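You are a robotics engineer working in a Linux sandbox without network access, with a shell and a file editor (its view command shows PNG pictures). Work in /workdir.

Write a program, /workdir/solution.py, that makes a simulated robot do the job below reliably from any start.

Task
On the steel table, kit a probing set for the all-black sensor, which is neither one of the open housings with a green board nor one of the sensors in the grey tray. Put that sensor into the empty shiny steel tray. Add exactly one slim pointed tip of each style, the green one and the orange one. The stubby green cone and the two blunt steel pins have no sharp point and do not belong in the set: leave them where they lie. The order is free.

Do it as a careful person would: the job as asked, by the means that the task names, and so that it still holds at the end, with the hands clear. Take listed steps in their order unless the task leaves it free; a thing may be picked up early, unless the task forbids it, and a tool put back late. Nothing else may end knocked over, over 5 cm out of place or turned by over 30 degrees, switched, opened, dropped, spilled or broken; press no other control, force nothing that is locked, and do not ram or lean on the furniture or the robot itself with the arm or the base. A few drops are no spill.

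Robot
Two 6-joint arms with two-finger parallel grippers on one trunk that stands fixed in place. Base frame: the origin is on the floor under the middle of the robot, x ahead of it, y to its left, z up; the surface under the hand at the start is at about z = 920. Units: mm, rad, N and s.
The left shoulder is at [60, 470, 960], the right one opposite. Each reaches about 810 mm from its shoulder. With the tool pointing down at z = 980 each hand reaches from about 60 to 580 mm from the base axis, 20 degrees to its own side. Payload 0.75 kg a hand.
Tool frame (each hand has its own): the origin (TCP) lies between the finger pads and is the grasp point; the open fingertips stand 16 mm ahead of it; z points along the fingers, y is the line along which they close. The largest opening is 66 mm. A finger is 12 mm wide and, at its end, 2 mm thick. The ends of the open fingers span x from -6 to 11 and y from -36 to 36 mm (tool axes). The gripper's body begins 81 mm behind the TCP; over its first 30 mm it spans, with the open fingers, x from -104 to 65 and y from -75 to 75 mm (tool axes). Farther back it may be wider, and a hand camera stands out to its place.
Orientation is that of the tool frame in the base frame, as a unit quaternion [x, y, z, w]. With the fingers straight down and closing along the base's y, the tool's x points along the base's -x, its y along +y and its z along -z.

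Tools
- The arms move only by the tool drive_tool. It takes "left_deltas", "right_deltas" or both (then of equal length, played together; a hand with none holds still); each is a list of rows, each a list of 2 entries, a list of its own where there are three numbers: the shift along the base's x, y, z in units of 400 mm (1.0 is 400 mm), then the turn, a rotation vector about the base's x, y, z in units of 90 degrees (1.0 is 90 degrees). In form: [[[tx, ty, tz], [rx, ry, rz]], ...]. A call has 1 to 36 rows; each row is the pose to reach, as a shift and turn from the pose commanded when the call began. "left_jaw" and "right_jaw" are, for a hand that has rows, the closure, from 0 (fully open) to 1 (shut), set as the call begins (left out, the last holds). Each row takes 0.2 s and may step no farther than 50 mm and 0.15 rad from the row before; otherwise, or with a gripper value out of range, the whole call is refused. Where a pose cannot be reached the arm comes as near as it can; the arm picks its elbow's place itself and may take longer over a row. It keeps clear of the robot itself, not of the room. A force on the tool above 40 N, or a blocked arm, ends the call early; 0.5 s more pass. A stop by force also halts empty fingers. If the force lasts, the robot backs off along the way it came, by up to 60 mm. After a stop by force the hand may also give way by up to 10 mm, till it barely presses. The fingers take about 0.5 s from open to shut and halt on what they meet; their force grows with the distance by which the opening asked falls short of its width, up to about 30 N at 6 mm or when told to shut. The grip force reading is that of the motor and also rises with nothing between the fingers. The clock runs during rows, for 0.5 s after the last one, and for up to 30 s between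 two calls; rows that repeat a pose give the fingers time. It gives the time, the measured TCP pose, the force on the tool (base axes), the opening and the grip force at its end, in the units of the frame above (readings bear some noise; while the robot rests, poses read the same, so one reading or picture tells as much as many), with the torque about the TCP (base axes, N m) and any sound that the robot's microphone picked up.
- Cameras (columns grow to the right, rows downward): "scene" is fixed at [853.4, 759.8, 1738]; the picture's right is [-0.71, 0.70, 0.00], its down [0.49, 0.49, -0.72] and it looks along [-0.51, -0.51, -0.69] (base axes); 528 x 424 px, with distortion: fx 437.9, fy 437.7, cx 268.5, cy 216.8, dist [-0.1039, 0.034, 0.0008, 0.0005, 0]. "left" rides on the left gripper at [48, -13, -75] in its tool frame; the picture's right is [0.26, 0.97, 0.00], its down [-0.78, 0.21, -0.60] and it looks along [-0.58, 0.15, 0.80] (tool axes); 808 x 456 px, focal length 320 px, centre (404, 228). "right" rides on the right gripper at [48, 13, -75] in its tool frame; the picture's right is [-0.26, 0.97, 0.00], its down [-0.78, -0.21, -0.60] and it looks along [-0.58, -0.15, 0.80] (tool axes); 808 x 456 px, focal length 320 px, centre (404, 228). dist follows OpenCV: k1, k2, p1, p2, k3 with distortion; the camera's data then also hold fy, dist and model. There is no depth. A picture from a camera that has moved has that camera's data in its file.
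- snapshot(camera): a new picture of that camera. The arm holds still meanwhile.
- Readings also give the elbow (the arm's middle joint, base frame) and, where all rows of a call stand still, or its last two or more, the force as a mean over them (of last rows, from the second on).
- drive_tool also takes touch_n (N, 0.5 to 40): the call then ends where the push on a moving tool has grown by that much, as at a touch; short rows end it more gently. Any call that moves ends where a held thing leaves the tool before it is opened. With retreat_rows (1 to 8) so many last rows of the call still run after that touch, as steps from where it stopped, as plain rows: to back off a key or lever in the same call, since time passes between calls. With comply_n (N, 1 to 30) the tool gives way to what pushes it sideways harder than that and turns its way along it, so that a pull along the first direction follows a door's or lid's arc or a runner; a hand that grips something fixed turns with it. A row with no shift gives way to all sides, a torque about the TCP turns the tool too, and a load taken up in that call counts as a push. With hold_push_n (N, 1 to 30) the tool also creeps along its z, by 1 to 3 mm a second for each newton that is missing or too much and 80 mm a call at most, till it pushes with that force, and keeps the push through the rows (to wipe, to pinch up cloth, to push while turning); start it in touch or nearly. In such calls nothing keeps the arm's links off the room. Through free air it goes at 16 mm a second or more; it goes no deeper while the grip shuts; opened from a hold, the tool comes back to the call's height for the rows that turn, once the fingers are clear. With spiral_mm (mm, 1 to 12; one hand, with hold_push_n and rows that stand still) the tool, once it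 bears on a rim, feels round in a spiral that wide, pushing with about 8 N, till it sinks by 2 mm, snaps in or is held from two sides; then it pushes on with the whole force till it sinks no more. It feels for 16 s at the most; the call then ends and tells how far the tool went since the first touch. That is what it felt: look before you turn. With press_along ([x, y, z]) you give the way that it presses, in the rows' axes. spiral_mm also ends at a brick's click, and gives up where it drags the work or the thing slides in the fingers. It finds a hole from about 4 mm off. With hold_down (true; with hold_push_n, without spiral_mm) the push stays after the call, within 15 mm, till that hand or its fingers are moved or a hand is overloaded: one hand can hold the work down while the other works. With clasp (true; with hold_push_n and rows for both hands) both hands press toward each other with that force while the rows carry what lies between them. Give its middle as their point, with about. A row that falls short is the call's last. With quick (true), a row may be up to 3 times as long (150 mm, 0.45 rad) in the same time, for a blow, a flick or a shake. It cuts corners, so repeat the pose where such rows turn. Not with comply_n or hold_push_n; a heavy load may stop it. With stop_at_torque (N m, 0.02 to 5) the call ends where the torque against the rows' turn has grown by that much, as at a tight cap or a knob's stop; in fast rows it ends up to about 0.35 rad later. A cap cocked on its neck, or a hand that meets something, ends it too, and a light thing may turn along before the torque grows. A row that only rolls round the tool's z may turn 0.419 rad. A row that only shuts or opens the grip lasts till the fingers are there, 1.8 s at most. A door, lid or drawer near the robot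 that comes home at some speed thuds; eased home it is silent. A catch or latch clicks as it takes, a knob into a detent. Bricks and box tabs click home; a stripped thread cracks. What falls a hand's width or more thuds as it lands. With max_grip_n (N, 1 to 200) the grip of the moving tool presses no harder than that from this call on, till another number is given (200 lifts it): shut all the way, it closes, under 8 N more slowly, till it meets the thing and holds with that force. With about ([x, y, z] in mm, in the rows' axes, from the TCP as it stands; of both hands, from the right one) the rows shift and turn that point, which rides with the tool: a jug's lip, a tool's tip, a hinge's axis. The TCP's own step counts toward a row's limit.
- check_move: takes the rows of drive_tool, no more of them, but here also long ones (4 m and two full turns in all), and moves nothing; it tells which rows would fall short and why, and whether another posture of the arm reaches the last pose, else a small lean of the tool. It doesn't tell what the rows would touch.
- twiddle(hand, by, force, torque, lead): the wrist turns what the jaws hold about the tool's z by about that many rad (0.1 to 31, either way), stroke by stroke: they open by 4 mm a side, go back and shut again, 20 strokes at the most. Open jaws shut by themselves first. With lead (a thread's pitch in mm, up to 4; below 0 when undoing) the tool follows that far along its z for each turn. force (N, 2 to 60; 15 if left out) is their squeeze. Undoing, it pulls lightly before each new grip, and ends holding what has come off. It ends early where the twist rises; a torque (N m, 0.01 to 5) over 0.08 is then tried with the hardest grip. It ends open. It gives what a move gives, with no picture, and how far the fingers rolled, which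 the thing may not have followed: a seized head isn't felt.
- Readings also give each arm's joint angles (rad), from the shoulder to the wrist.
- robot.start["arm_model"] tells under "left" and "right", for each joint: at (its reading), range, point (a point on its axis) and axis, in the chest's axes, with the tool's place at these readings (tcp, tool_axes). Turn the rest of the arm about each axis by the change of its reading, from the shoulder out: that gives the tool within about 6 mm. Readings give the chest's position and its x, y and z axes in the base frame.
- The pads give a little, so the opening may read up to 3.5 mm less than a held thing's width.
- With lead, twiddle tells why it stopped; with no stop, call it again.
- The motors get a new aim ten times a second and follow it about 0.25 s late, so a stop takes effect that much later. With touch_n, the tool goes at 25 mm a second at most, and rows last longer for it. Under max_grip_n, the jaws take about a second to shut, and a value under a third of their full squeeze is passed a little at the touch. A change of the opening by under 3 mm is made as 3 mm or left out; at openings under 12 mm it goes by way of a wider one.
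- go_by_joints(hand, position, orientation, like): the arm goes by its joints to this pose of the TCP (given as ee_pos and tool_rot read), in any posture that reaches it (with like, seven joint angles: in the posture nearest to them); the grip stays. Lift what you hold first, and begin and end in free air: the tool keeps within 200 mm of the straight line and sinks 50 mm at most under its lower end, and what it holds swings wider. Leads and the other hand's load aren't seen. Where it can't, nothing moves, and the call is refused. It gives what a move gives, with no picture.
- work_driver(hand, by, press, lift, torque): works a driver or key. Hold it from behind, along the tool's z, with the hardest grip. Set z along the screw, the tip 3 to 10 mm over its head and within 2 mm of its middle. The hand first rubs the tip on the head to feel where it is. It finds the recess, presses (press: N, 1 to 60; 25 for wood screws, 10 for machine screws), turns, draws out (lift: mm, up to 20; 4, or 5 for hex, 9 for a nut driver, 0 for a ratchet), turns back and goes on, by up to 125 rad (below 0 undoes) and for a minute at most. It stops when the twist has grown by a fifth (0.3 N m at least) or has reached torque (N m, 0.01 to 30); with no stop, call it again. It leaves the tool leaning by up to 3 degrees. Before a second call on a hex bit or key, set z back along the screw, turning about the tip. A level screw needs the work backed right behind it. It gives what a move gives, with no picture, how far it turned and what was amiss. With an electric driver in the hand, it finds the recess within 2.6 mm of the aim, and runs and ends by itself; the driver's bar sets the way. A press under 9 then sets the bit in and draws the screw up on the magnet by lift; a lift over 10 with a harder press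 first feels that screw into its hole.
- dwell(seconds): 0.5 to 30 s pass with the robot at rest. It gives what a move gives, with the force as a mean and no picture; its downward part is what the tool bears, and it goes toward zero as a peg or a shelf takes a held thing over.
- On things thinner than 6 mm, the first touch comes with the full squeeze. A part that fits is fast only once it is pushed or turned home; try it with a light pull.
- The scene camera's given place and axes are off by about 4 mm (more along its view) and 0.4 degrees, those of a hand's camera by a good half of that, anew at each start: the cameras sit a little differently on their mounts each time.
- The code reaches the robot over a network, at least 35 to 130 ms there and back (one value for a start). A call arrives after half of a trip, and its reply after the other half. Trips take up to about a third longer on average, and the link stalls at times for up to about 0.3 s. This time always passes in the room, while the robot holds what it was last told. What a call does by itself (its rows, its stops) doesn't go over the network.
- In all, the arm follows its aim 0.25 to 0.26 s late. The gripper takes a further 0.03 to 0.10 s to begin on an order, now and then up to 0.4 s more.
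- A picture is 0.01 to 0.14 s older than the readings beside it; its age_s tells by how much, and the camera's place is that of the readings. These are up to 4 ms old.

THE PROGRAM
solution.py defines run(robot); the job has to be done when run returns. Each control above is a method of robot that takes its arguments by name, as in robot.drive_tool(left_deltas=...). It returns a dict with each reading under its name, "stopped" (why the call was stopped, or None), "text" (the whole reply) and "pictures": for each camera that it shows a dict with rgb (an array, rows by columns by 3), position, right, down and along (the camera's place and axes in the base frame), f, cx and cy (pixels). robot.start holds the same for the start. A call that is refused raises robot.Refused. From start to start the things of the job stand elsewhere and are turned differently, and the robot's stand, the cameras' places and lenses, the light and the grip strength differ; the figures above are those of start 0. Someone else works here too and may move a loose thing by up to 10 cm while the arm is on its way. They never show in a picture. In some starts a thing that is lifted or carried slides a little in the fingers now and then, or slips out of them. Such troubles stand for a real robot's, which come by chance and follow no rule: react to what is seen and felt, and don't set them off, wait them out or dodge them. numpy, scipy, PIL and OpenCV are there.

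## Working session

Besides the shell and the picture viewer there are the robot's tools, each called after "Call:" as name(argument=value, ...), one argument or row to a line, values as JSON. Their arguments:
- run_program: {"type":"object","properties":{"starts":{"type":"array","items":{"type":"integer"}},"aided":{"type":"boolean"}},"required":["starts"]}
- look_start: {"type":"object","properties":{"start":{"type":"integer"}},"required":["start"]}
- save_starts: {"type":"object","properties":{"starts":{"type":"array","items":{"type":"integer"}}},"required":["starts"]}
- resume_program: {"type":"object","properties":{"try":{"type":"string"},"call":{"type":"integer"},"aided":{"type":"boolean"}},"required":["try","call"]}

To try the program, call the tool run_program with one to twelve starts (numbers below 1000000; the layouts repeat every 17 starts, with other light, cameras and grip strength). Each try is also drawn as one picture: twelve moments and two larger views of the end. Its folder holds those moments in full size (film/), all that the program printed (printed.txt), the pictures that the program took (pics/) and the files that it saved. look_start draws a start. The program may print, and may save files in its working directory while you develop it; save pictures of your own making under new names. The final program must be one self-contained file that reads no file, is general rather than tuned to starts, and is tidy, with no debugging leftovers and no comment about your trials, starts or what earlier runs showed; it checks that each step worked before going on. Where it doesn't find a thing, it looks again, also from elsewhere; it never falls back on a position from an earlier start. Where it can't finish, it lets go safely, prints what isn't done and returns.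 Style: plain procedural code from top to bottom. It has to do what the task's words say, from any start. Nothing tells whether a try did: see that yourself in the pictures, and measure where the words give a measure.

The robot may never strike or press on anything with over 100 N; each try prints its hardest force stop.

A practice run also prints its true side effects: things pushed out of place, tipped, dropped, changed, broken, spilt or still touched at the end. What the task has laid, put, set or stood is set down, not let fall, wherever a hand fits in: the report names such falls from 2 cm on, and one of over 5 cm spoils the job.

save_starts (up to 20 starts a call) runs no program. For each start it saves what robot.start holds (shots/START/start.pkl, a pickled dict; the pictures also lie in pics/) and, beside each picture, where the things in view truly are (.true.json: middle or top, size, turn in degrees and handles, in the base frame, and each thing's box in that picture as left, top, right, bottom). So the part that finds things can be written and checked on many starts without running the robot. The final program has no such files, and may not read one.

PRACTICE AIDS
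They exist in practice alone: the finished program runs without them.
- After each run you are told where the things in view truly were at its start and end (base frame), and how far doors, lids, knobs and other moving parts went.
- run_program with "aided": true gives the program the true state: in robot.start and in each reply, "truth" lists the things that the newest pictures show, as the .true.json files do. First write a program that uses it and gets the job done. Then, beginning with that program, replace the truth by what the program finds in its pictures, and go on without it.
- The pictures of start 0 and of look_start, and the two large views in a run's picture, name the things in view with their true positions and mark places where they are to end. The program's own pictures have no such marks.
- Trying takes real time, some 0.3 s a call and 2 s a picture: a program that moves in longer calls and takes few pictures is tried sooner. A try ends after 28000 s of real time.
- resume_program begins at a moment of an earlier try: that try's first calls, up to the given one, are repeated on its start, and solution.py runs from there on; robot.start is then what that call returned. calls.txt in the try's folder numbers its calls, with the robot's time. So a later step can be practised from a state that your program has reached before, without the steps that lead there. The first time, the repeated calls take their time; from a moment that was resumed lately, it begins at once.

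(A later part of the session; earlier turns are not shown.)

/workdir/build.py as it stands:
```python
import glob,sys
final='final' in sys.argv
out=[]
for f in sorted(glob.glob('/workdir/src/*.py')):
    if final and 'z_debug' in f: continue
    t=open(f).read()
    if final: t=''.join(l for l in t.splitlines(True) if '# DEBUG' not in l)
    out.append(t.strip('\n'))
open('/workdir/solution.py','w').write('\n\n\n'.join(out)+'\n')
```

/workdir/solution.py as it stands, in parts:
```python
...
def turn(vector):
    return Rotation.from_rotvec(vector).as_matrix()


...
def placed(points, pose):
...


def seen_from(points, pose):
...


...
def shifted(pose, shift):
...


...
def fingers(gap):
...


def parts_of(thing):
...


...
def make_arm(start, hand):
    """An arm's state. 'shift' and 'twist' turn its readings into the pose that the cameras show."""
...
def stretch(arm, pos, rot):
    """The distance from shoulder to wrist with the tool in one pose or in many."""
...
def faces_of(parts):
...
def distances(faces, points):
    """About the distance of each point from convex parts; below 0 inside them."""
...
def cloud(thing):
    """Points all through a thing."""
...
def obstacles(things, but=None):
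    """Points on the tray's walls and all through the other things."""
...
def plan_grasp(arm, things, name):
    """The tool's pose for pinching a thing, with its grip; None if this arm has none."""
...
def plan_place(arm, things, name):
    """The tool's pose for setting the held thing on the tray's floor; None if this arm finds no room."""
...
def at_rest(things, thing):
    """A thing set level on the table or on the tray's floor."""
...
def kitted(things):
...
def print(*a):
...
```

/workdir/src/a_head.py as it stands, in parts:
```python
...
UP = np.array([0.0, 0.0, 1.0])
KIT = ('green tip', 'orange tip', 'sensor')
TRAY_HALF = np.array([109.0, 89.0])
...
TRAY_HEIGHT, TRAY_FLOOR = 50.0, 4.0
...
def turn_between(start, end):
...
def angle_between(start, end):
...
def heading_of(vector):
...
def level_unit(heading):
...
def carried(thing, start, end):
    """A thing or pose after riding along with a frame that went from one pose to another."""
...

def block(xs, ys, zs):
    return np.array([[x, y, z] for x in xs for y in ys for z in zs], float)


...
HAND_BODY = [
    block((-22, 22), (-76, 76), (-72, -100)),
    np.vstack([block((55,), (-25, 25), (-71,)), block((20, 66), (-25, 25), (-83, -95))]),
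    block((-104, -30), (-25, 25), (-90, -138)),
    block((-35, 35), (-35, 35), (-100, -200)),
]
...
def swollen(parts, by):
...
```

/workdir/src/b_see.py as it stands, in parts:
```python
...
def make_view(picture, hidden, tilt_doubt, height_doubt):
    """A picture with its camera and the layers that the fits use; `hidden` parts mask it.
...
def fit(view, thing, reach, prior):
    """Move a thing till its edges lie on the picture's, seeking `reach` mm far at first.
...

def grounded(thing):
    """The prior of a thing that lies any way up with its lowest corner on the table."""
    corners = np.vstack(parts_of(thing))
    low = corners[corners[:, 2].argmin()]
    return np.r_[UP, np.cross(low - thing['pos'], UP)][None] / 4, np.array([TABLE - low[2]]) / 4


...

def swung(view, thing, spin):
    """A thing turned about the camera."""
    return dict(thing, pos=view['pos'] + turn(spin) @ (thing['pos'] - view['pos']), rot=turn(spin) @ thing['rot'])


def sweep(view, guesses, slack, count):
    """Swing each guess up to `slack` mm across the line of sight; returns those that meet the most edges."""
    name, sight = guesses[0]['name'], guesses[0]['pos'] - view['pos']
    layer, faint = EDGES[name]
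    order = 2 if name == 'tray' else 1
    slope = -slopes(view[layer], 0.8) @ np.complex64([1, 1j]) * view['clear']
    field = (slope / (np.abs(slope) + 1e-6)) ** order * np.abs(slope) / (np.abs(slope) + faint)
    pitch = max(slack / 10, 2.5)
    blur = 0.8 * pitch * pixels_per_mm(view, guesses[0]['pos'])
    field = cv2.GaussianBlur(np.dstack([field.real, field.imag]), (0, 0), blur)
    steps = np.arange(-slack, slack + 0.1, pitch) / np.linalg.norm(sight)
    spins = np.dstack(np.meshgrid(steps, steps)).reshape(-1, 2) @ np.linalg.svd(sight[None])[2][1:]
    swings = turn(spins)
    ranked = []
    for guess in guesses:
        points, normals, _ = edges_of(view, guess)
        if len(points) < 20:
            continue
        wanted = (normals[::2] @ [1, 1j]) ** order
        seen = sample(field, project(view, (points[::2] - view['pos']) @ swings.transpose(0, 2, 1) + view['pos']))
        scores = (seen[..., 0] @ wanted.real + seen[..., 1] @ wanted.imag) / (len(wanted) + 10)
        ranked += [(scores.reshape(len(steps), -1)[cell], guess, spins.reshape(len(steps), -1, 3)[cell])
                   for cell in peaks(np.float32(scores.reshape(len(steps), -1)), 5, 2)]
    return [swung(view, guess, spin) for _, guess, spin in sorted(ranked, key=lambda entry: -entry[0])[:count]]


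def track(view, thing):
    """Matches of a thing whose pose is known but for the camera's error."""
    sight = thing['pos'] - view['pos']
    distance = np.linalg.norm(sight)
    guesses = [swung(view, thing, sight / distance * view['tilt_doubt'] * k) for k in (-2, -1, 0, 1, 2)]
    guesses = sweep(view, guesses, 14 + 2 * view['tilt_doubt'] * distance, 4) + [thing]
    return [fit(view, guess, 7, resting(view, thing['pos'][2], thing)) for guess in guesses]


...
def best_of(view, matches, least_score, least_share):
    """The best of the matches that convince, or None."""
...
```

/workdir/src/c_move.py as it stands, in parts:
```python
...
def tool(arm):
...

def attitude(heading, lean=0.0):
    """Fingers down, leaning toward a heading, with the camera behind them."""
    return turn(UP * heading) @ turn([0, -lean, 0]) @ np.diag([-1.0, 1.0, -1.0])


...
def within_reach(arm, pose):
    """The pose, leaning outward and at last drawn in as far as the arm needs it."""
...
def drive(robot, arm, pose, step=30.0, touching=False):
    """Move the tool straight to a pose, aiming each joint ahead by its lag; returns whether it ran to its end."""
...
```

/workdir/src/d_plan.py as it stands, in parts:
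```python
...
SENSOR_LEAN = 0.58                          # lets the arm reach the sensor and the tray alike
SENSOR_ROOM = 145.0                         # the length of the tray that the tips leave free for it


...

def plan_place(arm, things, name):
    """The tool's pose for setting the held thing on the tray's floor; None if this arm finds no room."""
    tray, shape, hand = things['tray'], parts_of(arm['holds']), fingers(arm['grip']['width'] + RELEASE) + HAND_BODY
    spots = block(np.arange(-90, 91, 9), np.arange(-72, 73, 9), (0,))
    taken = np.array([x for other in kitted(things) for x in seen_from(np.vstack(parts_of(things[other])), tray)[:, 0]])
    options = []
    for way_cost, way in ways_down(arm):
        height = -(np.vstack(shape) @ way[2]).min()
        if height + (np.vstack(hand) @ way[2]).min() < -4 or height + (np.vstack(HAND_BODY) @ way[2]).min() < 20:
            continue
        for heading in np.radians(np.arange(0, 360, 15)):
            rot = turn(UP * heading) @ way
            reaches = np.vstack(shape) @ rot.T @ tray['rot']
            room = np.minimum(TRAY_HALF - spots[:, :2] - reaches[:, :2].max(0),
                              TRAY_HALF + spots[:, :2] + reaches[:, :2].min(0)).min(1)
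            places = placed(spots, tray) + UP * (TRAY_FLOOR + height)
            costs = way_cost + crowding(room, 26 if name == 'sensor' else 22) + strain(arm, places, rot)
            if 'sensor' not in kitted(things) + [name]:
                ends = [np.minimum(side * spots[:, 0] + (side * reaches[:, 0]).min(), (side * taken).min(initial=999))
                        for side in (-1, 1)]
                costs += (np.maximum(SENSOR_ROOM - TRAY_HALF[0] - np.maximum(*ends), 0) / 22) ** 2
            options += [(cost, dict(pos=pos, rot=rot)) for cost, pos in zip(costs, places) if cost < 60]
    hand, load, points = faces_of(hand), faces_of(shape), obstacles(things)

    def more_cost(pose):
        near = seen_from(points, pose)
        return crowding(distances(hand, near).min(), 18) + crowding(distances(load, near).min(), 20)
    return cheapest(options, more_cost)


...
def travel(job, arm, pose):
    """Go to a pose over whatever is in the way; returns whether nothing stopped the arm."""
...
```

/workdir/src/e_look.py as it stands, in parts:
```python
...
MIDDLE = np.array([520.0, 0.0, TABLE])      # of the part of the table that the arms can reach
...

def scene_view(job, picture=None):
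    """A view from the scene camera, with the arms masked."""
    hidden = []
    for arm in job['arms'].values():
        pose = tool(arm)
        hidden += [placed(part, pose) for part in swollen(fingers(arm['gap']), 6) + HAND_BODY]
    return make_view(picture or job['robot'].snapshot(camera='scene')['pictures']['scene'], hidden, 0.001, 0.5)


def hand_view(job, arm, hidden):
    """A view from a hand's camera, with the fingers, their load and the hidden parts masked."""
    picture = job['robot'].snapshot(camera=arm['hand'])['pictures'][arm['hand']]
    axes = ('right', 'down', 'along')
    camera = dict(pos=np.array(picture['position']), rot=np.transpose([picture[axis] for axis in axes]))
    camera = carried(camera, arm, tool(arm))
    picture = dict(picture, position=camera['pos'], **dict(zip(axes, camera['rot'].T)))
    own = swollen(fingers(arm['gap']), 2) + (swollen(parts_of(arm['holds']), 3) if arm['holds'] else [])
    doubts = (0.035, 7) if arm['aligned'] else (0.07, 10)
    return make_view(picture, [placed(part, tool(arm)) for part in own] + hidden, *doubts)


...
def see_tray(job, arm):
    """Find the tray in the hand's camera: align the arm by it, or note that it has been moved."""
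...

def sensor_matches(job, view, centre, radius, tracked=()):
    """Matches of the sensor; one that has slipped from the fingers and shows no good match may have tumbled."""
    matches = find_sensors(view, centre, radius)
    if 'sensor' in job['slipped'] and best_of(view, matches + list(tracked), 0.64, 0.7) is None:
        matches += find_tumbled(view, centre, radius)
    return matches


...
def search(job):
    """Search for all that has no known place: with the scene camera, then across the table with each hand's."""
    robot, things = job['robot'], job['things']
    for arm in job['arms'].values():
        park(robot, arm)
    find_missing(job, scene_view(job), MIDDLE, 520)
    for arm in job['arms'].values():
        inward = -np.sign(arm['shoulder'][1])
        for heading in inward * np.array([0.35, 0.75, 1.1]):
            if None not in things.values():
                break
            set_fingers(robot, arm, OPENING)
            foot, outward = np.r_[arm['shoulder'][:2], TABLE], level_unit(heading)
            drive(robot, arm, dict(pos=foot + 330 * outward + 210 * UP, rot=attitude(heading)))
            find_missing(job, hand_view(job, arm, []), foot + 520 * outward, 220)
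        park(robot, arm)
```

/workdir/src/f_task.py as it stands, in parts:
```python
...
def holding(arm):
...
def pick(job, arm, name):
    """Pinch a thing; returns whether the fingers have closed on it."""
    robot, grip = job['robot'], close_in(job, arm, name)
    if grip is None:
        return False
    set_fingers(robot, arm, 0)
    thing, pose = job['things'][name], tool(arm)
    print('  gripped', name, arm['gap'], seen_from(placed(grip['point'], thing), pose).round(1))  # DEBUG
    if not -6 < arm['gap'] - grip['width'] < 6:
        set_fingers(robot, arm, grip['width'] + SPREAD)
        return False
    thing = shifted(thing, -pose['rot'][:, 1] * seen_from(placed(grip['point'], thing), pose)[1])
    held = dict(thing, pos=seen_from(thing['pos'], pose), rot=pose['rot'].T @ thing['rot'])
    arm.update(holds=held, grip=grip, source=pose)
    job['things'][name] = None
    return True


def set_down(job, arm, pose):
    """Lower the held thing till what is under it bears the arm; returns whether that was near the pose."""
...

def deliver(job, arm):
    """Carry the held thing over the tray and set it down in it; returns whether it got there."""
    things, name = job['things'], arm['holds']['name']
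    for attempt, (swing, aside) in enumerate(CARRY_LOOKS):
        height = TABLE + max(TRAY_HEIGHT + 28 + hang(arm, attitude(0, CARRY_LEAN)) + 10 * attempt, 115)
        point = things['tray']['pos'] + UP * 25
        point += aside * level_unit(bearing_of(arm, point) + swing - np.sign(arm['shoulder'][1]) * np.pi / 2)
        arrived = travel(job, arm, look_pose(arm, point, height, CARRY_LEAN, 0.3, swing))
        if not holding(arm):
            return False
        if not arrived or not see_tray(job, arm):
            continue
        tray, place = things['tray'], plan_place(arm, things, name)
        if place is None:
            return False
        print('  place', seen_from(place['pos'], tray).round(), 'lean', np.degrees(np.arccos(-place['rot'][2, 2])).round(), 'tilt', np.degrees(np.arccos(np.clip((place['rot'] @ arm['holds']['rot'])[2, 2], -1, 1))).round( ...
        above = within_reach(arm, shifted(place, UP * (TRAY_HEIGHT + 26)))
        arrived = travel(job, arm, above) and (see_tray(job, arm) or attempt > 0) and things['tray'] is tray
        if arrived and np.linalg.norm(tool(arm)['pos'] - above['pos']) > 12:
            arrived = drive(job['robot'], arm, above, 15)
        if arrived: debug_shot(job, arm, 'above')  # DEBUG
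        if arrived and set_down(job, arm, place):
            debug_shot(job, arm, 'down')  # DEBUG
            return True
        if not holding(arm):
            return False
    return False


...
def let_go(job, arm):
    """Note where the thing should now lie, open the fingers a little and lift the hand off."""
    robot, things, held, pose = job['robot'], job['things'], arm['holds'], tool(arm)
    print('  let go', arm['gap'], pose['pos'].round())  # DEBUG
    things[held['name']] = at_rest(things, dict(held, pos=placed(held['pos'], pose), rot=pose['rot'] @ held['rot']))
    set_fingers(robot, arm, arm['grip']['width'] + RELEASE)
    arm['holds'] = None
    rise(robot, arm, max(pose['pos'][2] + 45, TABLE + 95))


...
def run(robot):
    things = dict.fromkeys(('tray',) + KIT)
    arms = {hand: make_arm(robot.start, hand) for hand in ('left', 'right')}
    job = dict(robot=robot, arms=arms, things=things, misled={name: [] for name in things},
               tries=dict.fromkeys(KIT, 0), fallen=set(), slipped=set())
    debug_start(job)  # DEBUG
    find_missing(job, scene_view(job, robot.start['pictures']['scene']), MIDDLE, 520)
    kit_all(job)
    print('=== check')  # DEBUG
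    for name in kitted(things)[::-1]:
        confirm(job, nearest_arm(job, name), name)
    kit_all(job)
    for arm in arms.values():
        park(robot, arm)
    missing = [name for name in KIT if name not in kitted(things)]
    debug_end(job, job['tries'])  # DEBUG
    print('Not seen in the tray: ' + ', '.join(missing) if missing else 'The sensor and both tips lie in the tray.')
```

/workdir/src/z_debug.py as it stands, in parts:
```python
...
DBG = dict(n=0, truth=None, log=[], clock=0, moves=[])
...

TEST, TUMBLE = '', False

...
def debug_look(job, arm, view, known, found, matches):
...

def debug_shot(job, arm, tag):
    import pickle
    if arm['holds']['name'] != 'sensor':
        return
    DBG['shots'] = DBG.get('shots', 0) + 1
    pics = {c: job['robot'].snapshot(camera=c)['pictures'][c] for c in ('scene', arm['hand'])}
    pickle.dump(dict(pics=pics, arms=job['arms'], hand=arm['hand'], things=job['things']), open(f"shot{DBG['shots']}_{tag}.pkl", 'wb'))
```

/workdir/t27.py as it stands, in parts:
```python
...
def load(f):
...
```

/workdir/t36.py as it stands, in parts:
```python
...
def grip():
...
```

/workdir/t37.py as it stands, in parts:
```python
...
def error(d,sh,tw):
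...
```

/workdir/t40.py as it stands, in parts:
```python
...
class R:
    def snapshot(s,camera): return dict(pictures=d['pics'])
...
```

View /workdir/z.png

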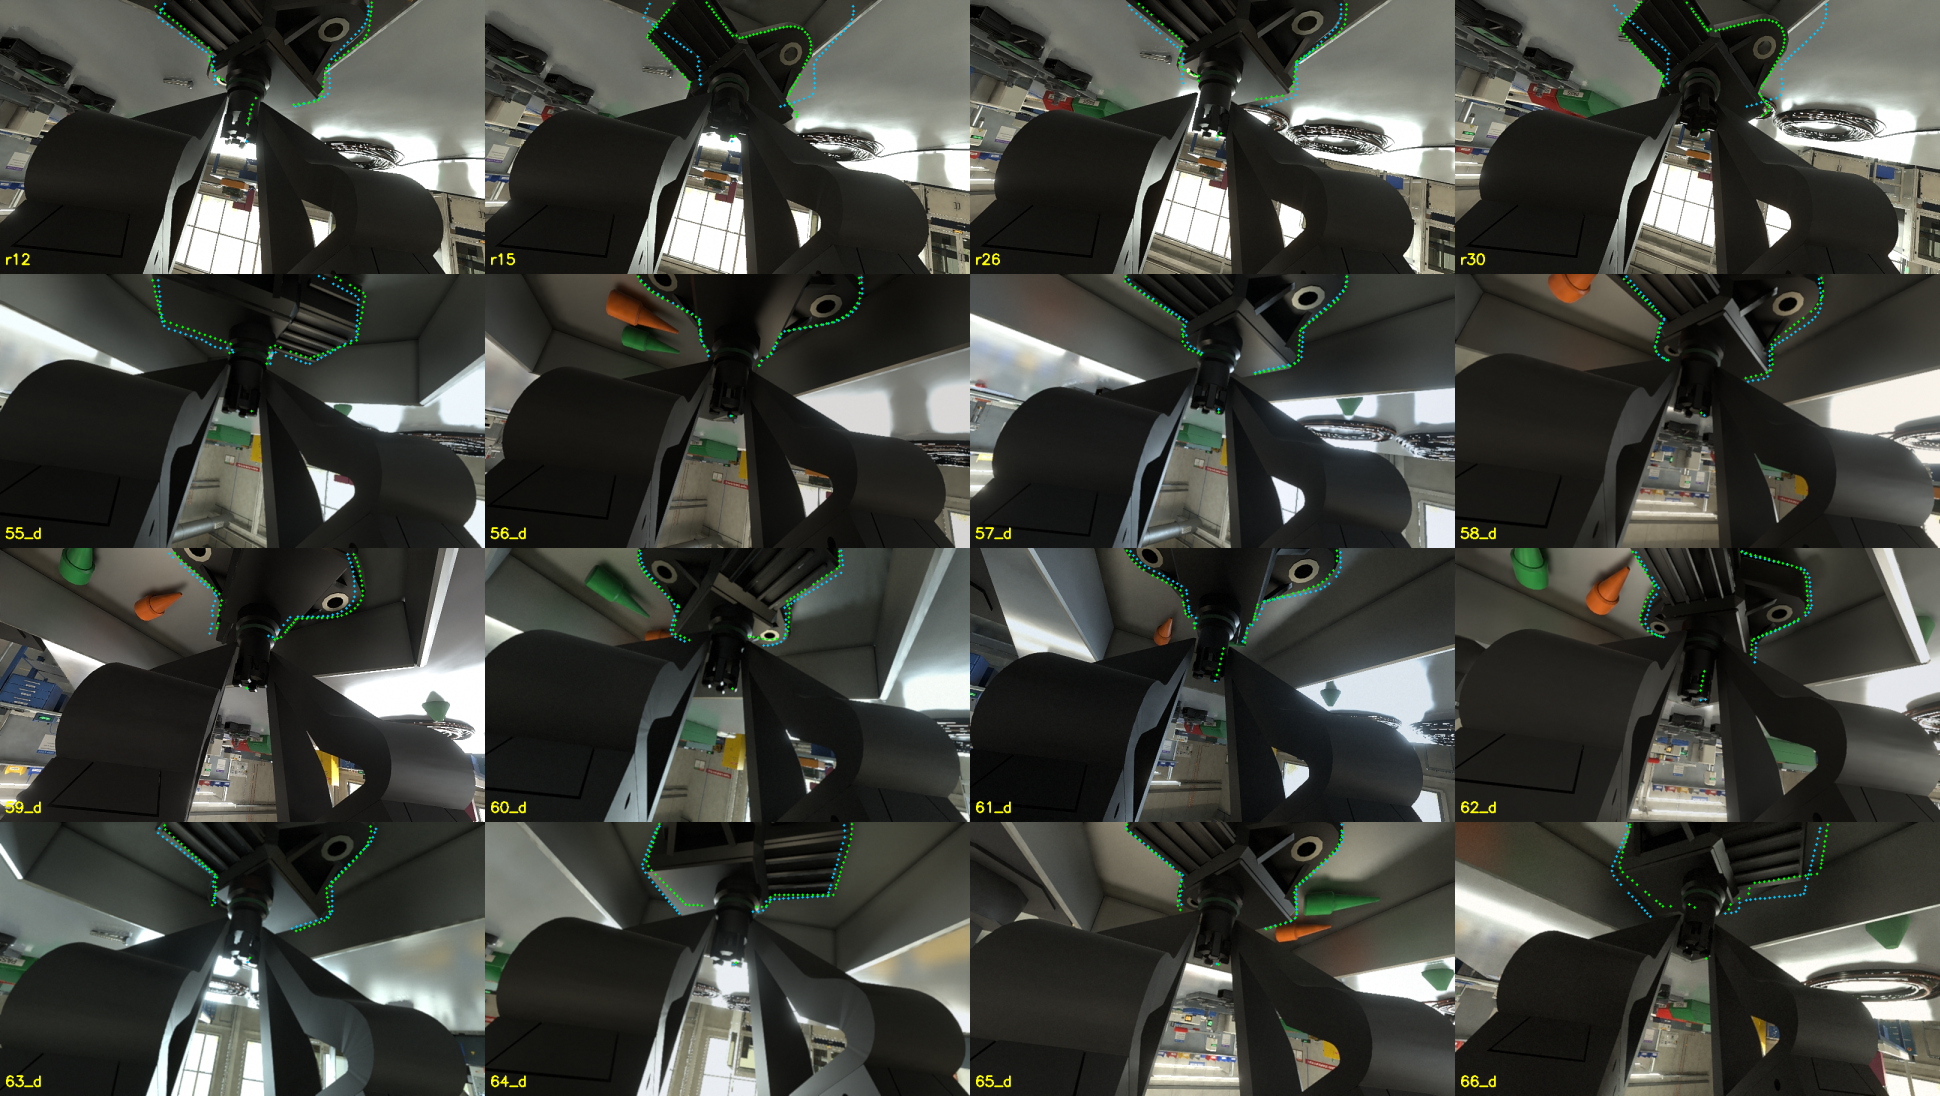

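```bash
cd /workdir && cat > t41.py <<'E'
# whole sequence of places: room of tips and sensor
import os;os.environ['OMP_NUM_THREADS']='1'
import pickle, time, numpy as np, json,sys
import solution as S
from multiprocessing import Pool
def one(a):
    s,k=a;rng=np.random.default_rng(s+100*k)
    st=pickle.load(open(f'shots/{s}/start.pkl','rb'))
    T=json.load(open(f'shots/{s}/pics/000_scene.true.json'))['things']
    g=lambda n:[x for x in T if x['name']==n]
    mk=lambda name,x,z,yaw=None:dict(name=name,pos=np.r_[x['centre'][:2],z],rot=S.turn(S.UP*np.radians(x['yaw'] if yaw is None else yaw)))
    things={'tray':mk('tray',g('steel tray')[0],920),'sensor':mk('sensor',g('pressure sensor')[0],920)}
    for n,x in zip(('orange tip','green tip'),g('dosing nozzle')): things[n]=S.shifted(mk(n,x,928,90),[0,-13,0])
    arms={h:S.make_arm(st,h) for h in ('left','right')};row=[];tray=things['tray']
    for name in S.KIT:
        th=things[name];arm=min(arms.values(),key=lambda a:np.linalg.norm(th['pos']-a['shoulder']));arm['holds']=None
        G=S.plan_grasp(arm,things,name)
        arm['holds']=dict(th,pos=S.seen_from(th['pos'],G),rot=G['rot'].T@th['rot']);arm['source']=G;arm['grip']=G['grip'];things[name]=None
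        p=S.plan_place(arm,things,name)
        th=dict(th,pos=S.placed(arm['holds']['pos'],p),rot=p['rot']@arm['holds']['rot'])
        wall=(S.TRAY_HALF-np.abs(S.seen_from(np.vstack(S.parts_of(th)),tray)[:,:2])).min()
        hand=S.distances(S.faces_of(S.fingers(arm['grip']['width']+S.RELEASE)+S.HAND_BODY),S.seen_from(S.obstacles(things),p)).min()
        tips=min([S.distances(S.faces_of(S.parts_of(th)),S.cloud(things[n])).min() for n in S.kitted(things)]+[99])
        row.append([*S.seen_from(th['pos'],tray)[:2],wall,hand,tips,p['cost'],S.stretch(arm,p['pos'],p['rot'])])
        things[name]=S.at_rest(things,S.shifted(th,np.r_[rng.normal(0,5,2),0]*(k>0)))
    return row
if __name__=='__main__':
    R=np.array(Pool(2).map(one,[(s,k) for k in range(int(sys.argv[1])) for s in range(17)]))
    for s,r in enumerate(R[:17]): print(f'{s:2d}',' | '.join('%4.0f %4.0f w%2.0f h%2.0f t%2.0f c%2.0f s%3.0f'%tuple(x) for x in r))
    for i,n in enumerate(S.KIT): print(n,'min',R[:,i,2:5].min(0).round(),'10%',np.percentile(R[:,i,2:5],10,0).round(),'median',np.median(R[:,i,2:5],0).round())
E
time python t41.py 1
```

```text
 0   46   39 w40 h19 t99 c 0 s542 |   61   -7 w22 h17 t16 c 1 s565 |  -28  -17 w30 h35 t22 c 0 s497
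 1  -45    6 w47 h23 t99 c 0 s556 |  -54  -58 w22 h16 t19 c 0 s511 |   38  -11 w25 h38 t23 c 0 s498
 2   46   39 w40 h22 t99 c 0 s560 |   65  -18 w34 h17 t19 c 1 s571 |  -37  -16 w23 h37 t19 c 0 s556
 3   52  -21 w34 h21 t99 c 0 s562 |   35   25 w31 h17 t26 c 1 s565 |  -36  -11 w25 h45 t24 c 0 s540
 4  -54  -47 w32 h13 t99 c 2 s570 |  -45   28 w25 h16 t30 c 2 s568 |   39    8 w30 h32 t23 c 0 s445
 5   54  -26 w46 h 8 t99 c 8 s575 |   44   39 w17 h 8 t19 c 7 s575 |  -25   -8 w27 h36 t21 c 0 s398
 6   46  -15 w39 h22 t99 c 0 s555 |   66   35 w33 h16 t36 c 0 s512 |  -28    3 w30 h34 t20 c 0 s557
 7  -46   24 w30 h20 t99 c 0 s538 |  -54  -48 w32 h19 t26 c 0 s479 |   31   12 w27 h36 t22 c 2 s561
 8   65  -36 w34 h17 t99 c 0 s561 |   55   27 w45 h16 t43 c 1 s548 |  -27   11 w29 h42 t18 c 0 s491
 9  -54   48 w32 h17 t99 c 0 s555 |  -74   -9 w24 h11 t18 c 2 s566 |   35   26 w21 h31 t27 c 1 s568
10   46  -12 w54 h24 t99 c 0 s555 |   19  -48 w31 h15 t20 c 2 s539 |  -34   10 w25 h36 t21 c 0 s467
11   54   47 w32 h13 t99 c 2 s569 |   18   18 w60 h13 t24 c 4 s565 |  -36  -16 w22 h36 t14 c 1 s562
12  -54  -37 w42 h16 t99 c 4 s563 |   -9  -27 w52 h15 t28 c 3 s564 |   38   19 w18 h41 t13 c 3 s573
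13   54   27 w46 h12 t99 c 3 s572 |   35  -29 w25 h10 t13 c 5 s573 |  -37   11 w27 h40 t22 c 0 s452
14   52   -2 w29 h23 t99 c 0 s555 |   37   33 w20 h18 t17 c 1 s556 |  -35   11 w24 h38 t20 c 2 s562
15  -54  -37 w42 h16 t99 c 6 s579 |  -17  -17 w60 h10 t20 c 9 s566 |   38  -18 w17 h44 t 9 c 4 s562
16  -46   21 w53 h19 t99 c 0 s558 |  -75  -27 w24 h13 t18 c 1 s564 |   34    8 w27 h40 t21 c 0 s454
green tip min [29.  8. 99.] 10% [31. 13. 99.] median [40. 19. 99.]
orange tip min [17.  8. 13.] 10% [21. 10. 17.] median [31. 16. 20.]
sensor min [17. 31.  9.] 10% [20. 33. 14.] median [25. 37. 21.]
real	0m22.055s
user	0m39.237s
sys	0m0.259s
```

```bash
cd /workdir && python - <<'E'
p='src/d_plan.py';t=open(p).read()
t=t.replace("""SENSOR_ROOM = 145.0                         # the length of the tray that the tips leave free for it
""","""SENSOR_SPOTS = block((-26, 26), (-8, 8), (0,))      # where in the tray it is well clear of the walls
SENSOR_ROOM = 85.0                          # how far the tips keep from one of these spots
""")
t=t.replace("""    taken = np.array([x for other in kitted(things) for x in seen_from(np.vstack(parts_of(things[other])), tray)[:, 0]])
""","""    left_free = [room_for_sensor(seen_from(np.vstack(parts_of(things[other])), tray)) for other in kitted(things)]
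""")
t=t.replace("""                ends = [np.minimum(side * spots[:, 0] + (side * reaches[:, 0]).min(), (side * taken).min(initial=999))
                        for side in (-1, 1)]
                costs += (np.maximum(SENSOR_ROOM - TRAY_HALF[0] - np.maximum(*ends), 0) / 22) ** 2
""","""                free = np.minimum(room_for_sensor(spots[:, None] + reaches), np.min(left_free, 0, initial=SENSOR_ROOM))
                costs += ((SENSOR_ROOM - free.max(1)) / 11) ** 2
""")
t=t.replace('''def plan_place(''','''def room_for_sensor(points):
    """The level distance from each of the sensor's spots to the nearest of these points in the tray."""
    return np.linalg.norm((points[..., None, :] - SENSOR_SPOTS)[..., :2], axis=-1).min(-2)


def plan_place(''')
open(p,'w').write(t)
E
python build.py; time python t41.py 1
```

```text
 0   54   48 w32 h19 t99 c 0 s531 |   62  -17 w28 h16 t20 c 2 s559 |  -29   -8 w31 h40 t29 c 0 s501
 1   54  -48 w31 h17 t99 c 0 s546 |   62   16 w32 h15 t19 c 3 s573 |  -16    7 w32 h36 t24 c 0 s455
 2   54   48 w32 h19 t99 c 0 s547 |   62  -16 w34 h15 t20 c 2 s567 |  -19   -7 w29 h35 t23 c 0 s549
 3   54  -48 w31 h17 t99 c 0 s543 |   62   16 w32 h16 t19 c 2 s563 |  -35  -11 w28 h38 t31 c 0 s524
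 4  -54  -47 w32 h13 t99 c 3 s570 |  -54   28 w26 h18 t29 c 2 s570 |   30  -11 w27 h34 t27 c 0 s444
 5   54  -26 w46 h 8 t99 c 9 s575 |   44   39 w17 h 8 t19 c 9 s575 |  -25   -8 w27 h36 t21 c 0 s398
 6   54   48 w32 h19 t99 c 0 s510 |   54  -33 w20 h19 t36 c 1 s560 |  -29   -6 w31 h33 t27 c 0 s546
 7   53  -39 w40 h19 t99 c 0 s556 |   54   25 w29 h18 t18 c 3 s571 |  -26    7 w33 h40 t24 c 0 s558
 8   75  -36 w25 h14 t99 c 1 s567 |   36   45 w27 h14 t54 c 2 s555 |  -26   -7 w31 h40 t23 c 0 s462
 9  -53   39 w40 h20 t99 c 0 s561 |  -55  -26 w39 h11 t18 c 5 s573 |   35   26 w21 h31 t24 c 1 s568
10   54  -48 w31 h17 t99 c 0 s521 |   62   16 w33 h14 t18 c 1 s559 |  -24   -9 w26 h37 t25 c 0 s469
11   54   47 w32 h13 t99 c 2 s569 |   54  -19 w35 h18 t20 c 5 s567 |  -29   10 w27 h41 t27 c 0 s527
12  -54  -37 w42 h16 t99 c 4 s563 |  -54   28 w26 h16 t19 c 4 s578 |   29  -19 w27 h43 t21 c 0 s547
13   63   36 w37 h10 t99 c 4 s570 |   54  -29 w24 h13 t19 c 3 s575 |  -37    2 w31 h40 t32 c 0 s446
14   53  -39 w39 h17 t99 c 0 s534 |   62   34 w25 h15 t28 c 1 s563 |  -36   25 w22 h40 t27 c 1 s568
15  -63  -56 w23 h 9 t99 c 6 s579 |  -63   10 w38 h 9 t20 c 8 s575 |   28  -10 w28 h41 t31 c 0 s534
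16  -54   39 w40 h20 t99 c 0 s540 |  -54  -25 w28 h16 t20 c 2 s567 |   25   -1 w33 h40 t27 c 0 s463
green tip min [23.  8. 99.] 10% [29.  9. 99.] median [32. 17. 99.]
orange tip min [17.  8. 18.] 10% [23. 10. 18.] median [28. 15. 20.]
sensor min [21. 31. 21.] 10% [25. 34. 22.] median [28. 40. 27.]
real	0m40.687s
user	1m19.471s
sys	0m0.285s
```

```bash
cd /workdir && python - <<'E'
def edit(p,*pairs):
    t=open(p).read()
    for a,b in pairs:
        assert t.count(a)==1,(p,a,t.count(a));t=t.replace(a,b)
    open(p,'w').write(t)
edit('src/d_plan.py',("26 if name == 'sensor' else 22","32 if name == 'sensor' else 22"))
edit('src/b_see.py',
('''def swung(view, thing, spin):
    """A thing turned about the camera."""
    return dict(thing, pos=view['pos'] + turn(spin) @ (thing['pos'] - view['pos']), rot=turn(spin) @ thing['rot'])


''',''),
("return [swung(view, guess, spin) for _, guess, spin in sorted(ranked, key=lambda entry: -entry[0])[:count]]",
 "return [swung(guess, view['pos'], spin) for _, guess, spin in sorted(ranked, key=lambda entry: -entry[0])[:count]]"),
('''def track(view, thing):
    """Matches of a thing whose pose is known but for the camera's error."""''','''def track(view, thing, slack=14):
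    """Matches of a thing whose pose is known but for the camera's error and `slack` mm."""'''),
("swung(view, thing, sight / distance","swung(thing, view['pos'], sight / distance"),
("sweep(view, guesses, 14 + 2","sweep(view, guesses, slack + 2"),
('''def grounded(thing):''','''def close_to(guess):
    """The prior of a thing whose pose is about that of a guess."""
    def prior(thing):
        doubt = np.repeat([5, 0.1], 3)
        return np.diag(1 / doubt), np.r_[guess['pos'] - thing['pos'], turn_between(thing['rot'], guess['rot'])] / doubt
    return prior


def grounded(thing):'''))
edit('src/a_head.py',('''def block(xs''','''def swung(pose, pivot, spin):
    return dict(pose, pos=pivot + turn(spin) @ (pose['pos'] - pivot), rot=turn(spin) @ pose['rot'])


def block(xs'''))
edit('src/c_move.py',('''def attitude(''','''def note_load(arm, thing):
    """Keep the pose of a held thing in the tool's frame."""
    pose = tool(arm)
    arm['holds'] = dict(thing, pos=seen_from(thing['pos'], pose), rot=pose['rot'].T @ thing['rot'])


def load_of(arm):
    """The held thing where it is now."""
    pose, held = tool(arm), arm['holds']
    return dict(held, pos=placed(held['pos'], pose), rot=pose['rot'] @ held['rot'])


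def attitude('''))
edit('src/e_look.py',
('''def scene_view(job, picture=None):
    """A view from the scene camera, with the arms masked."""
    hidden = []
    for arm in job['arms'].values():
        pose = tool(arm)
        hidden += [placed(part, pose) for part in swollen(fingers(arm['gap']), 6) + HAND_BODY]
    return make_view(picture or job['robot'].snapshot(camera='scene')['pictures']['scene'], hidden, 0.001, 0.5)
''','''def snapshot(job, camera):
    return job['robot'].snapshot(camera=camera)['pictures'][camera]


def scene_view(job, picture, hidden):
    """A view of the scene camera's picture, with both hands and the hidden parts masked."""
    hands = [placed(part, tool(arm)) for arm in job['arms'].values()
             for part in swollen(fingers(arm['gap']), 6) + HAND_BODY]
    return make_view(picture, hands + hidden, 0.001, 0.5)
'''),
("""    picture = job['robot'].snapshot(camera=arm['hand'])['pictures'][arm['hand']]
    axes = ('right', 'down', 'along')
""","""    picture, axes = snapshot(job, arm['hand']), ('right', 'down', 'along')
"""),
("scene_view(job), MIDDLE","scene_view(job, snapshot(job, 'scene'), []), MIDDLE"),
('''def sensor_matches(''','''def see_over_tray(job, arm):
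    """Find the tray and the held sensor, which hides it from the hand, in the scene camera; align the arm by them."""
    known, load, picture = job['things']['tray'], load_of(arm), snapshot(job, 'scene')
    view = scene_view(job, picture, swollen(parts_of(load), 8))
    tray = best_of(view, track(view, known, 40), 0.45, 0.5)
    debug_look(job, None, view, known, tray, track(view, known, 40))  # DEBUG
    view = scene_view(job, picture, [])
    sensor = best_of(view, track(view, dict(load, up=load['rot'][2]), 40), 0.55, 0.4)
    debug_look(job, None, view, load, sensor, track(view, dict(load, up=load['rot'][2]), 40))  # DEBUG
    if tray is None or sensor is None:
        return False
    miss, sight = carried(sensor, tray, known)['pos'] - load['pos'], load['pos'] - view['pos']
    unsure = 0.7 * sight * (miss @ sight) / (sight @ sight)
    arm['shift'] = arm['shift'] + miss - unsure
    print('  OVER', miss.round(), (miss - unsure).round())  # DEBUG
    return True


def has_swung(job, arm):
    """Whether the held sensor has swung between the finger pads; if so, note how it hangs and how to put it back."""
    view, load, pose = hand_view(job, dict(arm, holds=None), []), load_of(arm), tool(arm)
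    pivot = placed(arm['grip']['point'], load)
    guesses = [swung(load, pivot, angle * pose['rot'][:, 1]) for angle in np.linspace(-0.9, 0.9, 13)]
    matches = [fit(view, guess, 4, close_to(guess)) for guess in guesses]
    sensor = best_of(view, matches, 0.55, 0.25)
    debug_look(job, arm, view, load, sensor, matches)  # DEBUG
    if sensor is None or angle_between(load['rot'], sensor['rot']) < 0.32:
        return False
    print('TURNED in the grip', np.degrees(turn_between(load['rot'], sensor['rot']) @ pose['rot']).round())  # DEBUG
    arm['source'] = within_reach(arm, carried(pose, sensor, carried(load, pose, arm['source'])))
    note_load(arm, sensor)
    return True


def sensor_matches('''))
edit('src/f_task.py',
("""    thing = shifted(thing, -pose['rot'][:, 1] * seen_from(placed(grip['point'], thing), pose)[1])
    held = dict(thing, pos=seen_from(thing['pos'], pose), rot=pose['rot'].T @ thing['rot'])
    arm.update(holds=held, grip=grip, source=pose)
""","""    note_load(arm, shifted(thing, -pose['rot'][:, 1] * seen_from(placed(grip['point'], thing), pose)[1]))
    arm.update(grip=grip, source=pose)
"""),
('''def deliver(job, arm):''','''def hover(job, arm, place, blind):
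    """Bring the held thing over its place and look again; returns whether it may be lowered from there.

    With `blind` it does without a picture that fails to show the tray.
    """
    tray, above = job['things']['tray'], within_reach(arm, shifted(place, UP * (TRAY_HEIGHT + 26)))
    if not travel(job, arm, above):
        return False
    seen = arm['holds']['name'] == 'sensor' and see_over_tray(job, arm) or see_tray(job, arm)
    debug_hover(job, arm)  # DEBUG
    if not (seen or blind) or job['things']['tray'] is not tray:
        return False
    return np.linalg.norm((tool(arm)['pos'] - above['pos'])[:2]) < 8 or drive(job['robot'], arm, above, 15)


def deliver(job, arm):'''),
("        tray, place = things['tray'], plan_place(arm, things, name)\n","        place = plan_place(arm, things, name)\n"),
("seen_from(place['pos'], tray).round()","seen_from(place['pos'], things['tray']).round()"),
("""        above = within_reach(arm, shifted(place, UP * (TRAY_HEIGHT + 26)))
        arrived = travel(job, arm, above) and (see_tray(job, arm) or attempt > 0) and things['tray'] is tray
        if arrived and np.linalg.norm(tool(arm)['pos'] - above['pos']) > 12:
            arrived = drive(job['robot'], arm, above, 15)
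        if arrived: debug_shot(job, arm, 'above')  # DEBUG
        if arrived and set_down(job, arm, place):
            debug_shot(job, arm, 'down')  # DEBUG
            return True
""","""        debug_planned(job, arm)  # DEBUG
        if hover(job, arm, place, attempt > 0):
            down = set_down(job, arm, place)
            if name == 'sensor' and 'up' not in arm['holds'] and holding(arm) and has_swung(job, arm):
                return False
            if down:
                return True
"""),
("""    robot, things, held, pose = job['robot'], job['things'], arm['holds'], tool(arm)
""","""    robot, things, load, pose = job['robot'], job['things'], load_of(arm), tool(arm)
"""),
("""    things[held['name']] = at_rest(things, dict(held, pos=placed(held['pos'], pose), rot=pose['rot'] @ held['rot']))
""","""    things[load['name']] = at_rest(things, load)
"""),
("robot.start['pictures']['scene']), MIDDLE","robot.start['pictures']['scene'], []), MIDDLE"))
t=open('src/z_debug.py').read()
t=t[:t.index('def debug_shot')]+'''def debug_wrong(job, arm, size):
    if arm['holds']['name'] == 'sensor' and not DBG.get('wrong'):
        DBG['wrong'] = True
        rng = np.random.default_rng(int(job['robot'].start['pictures']['scene']['rgb'].sum()))
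        tips = np.mean([job['things'][n]['pos'] for n in KIT[:2]], 0)
        way = level_unit(heading_of(job['things']['tray']['pos'] - tips) + rng.uniform(-1.7, 1.7))
        way = way / np.abs(way @ job['things']['tray']['rot']).max() if size > 30 else way
        arm['shift'] = arm['shift'] - size * way
        print('TEST off by', (size * way).round(), 'in tool', (size * way @ tool(arm)['rot']).round())


def debug_planned(job, arm):
    if TEST == 'miscalibrate':
        debug_wrong(job, arm, 28)


def debug_hover(job, arm):
    if TEST == 'rim':
        debug_wrong(job, arm, 42)
'''
t=t.replace("TEST, TUMBLE = '', False","TEST, TUMBLE = 'rim', False")
open('src/z_debug.py','w').write(t)
E
python build.py; python t41.py 3 | tail -3
```

```text
green tip min [23.  8. 99.] 10% [25.  9. 99.] median [32. 17. 99.]
orange tip min [17.  8. 15.] 10% [24.  9. 18.] median [29. 15. 20.]
sensor min [21. 31. 18.] 10% [22. 33. 20.] median [33. 40. 24.]
```

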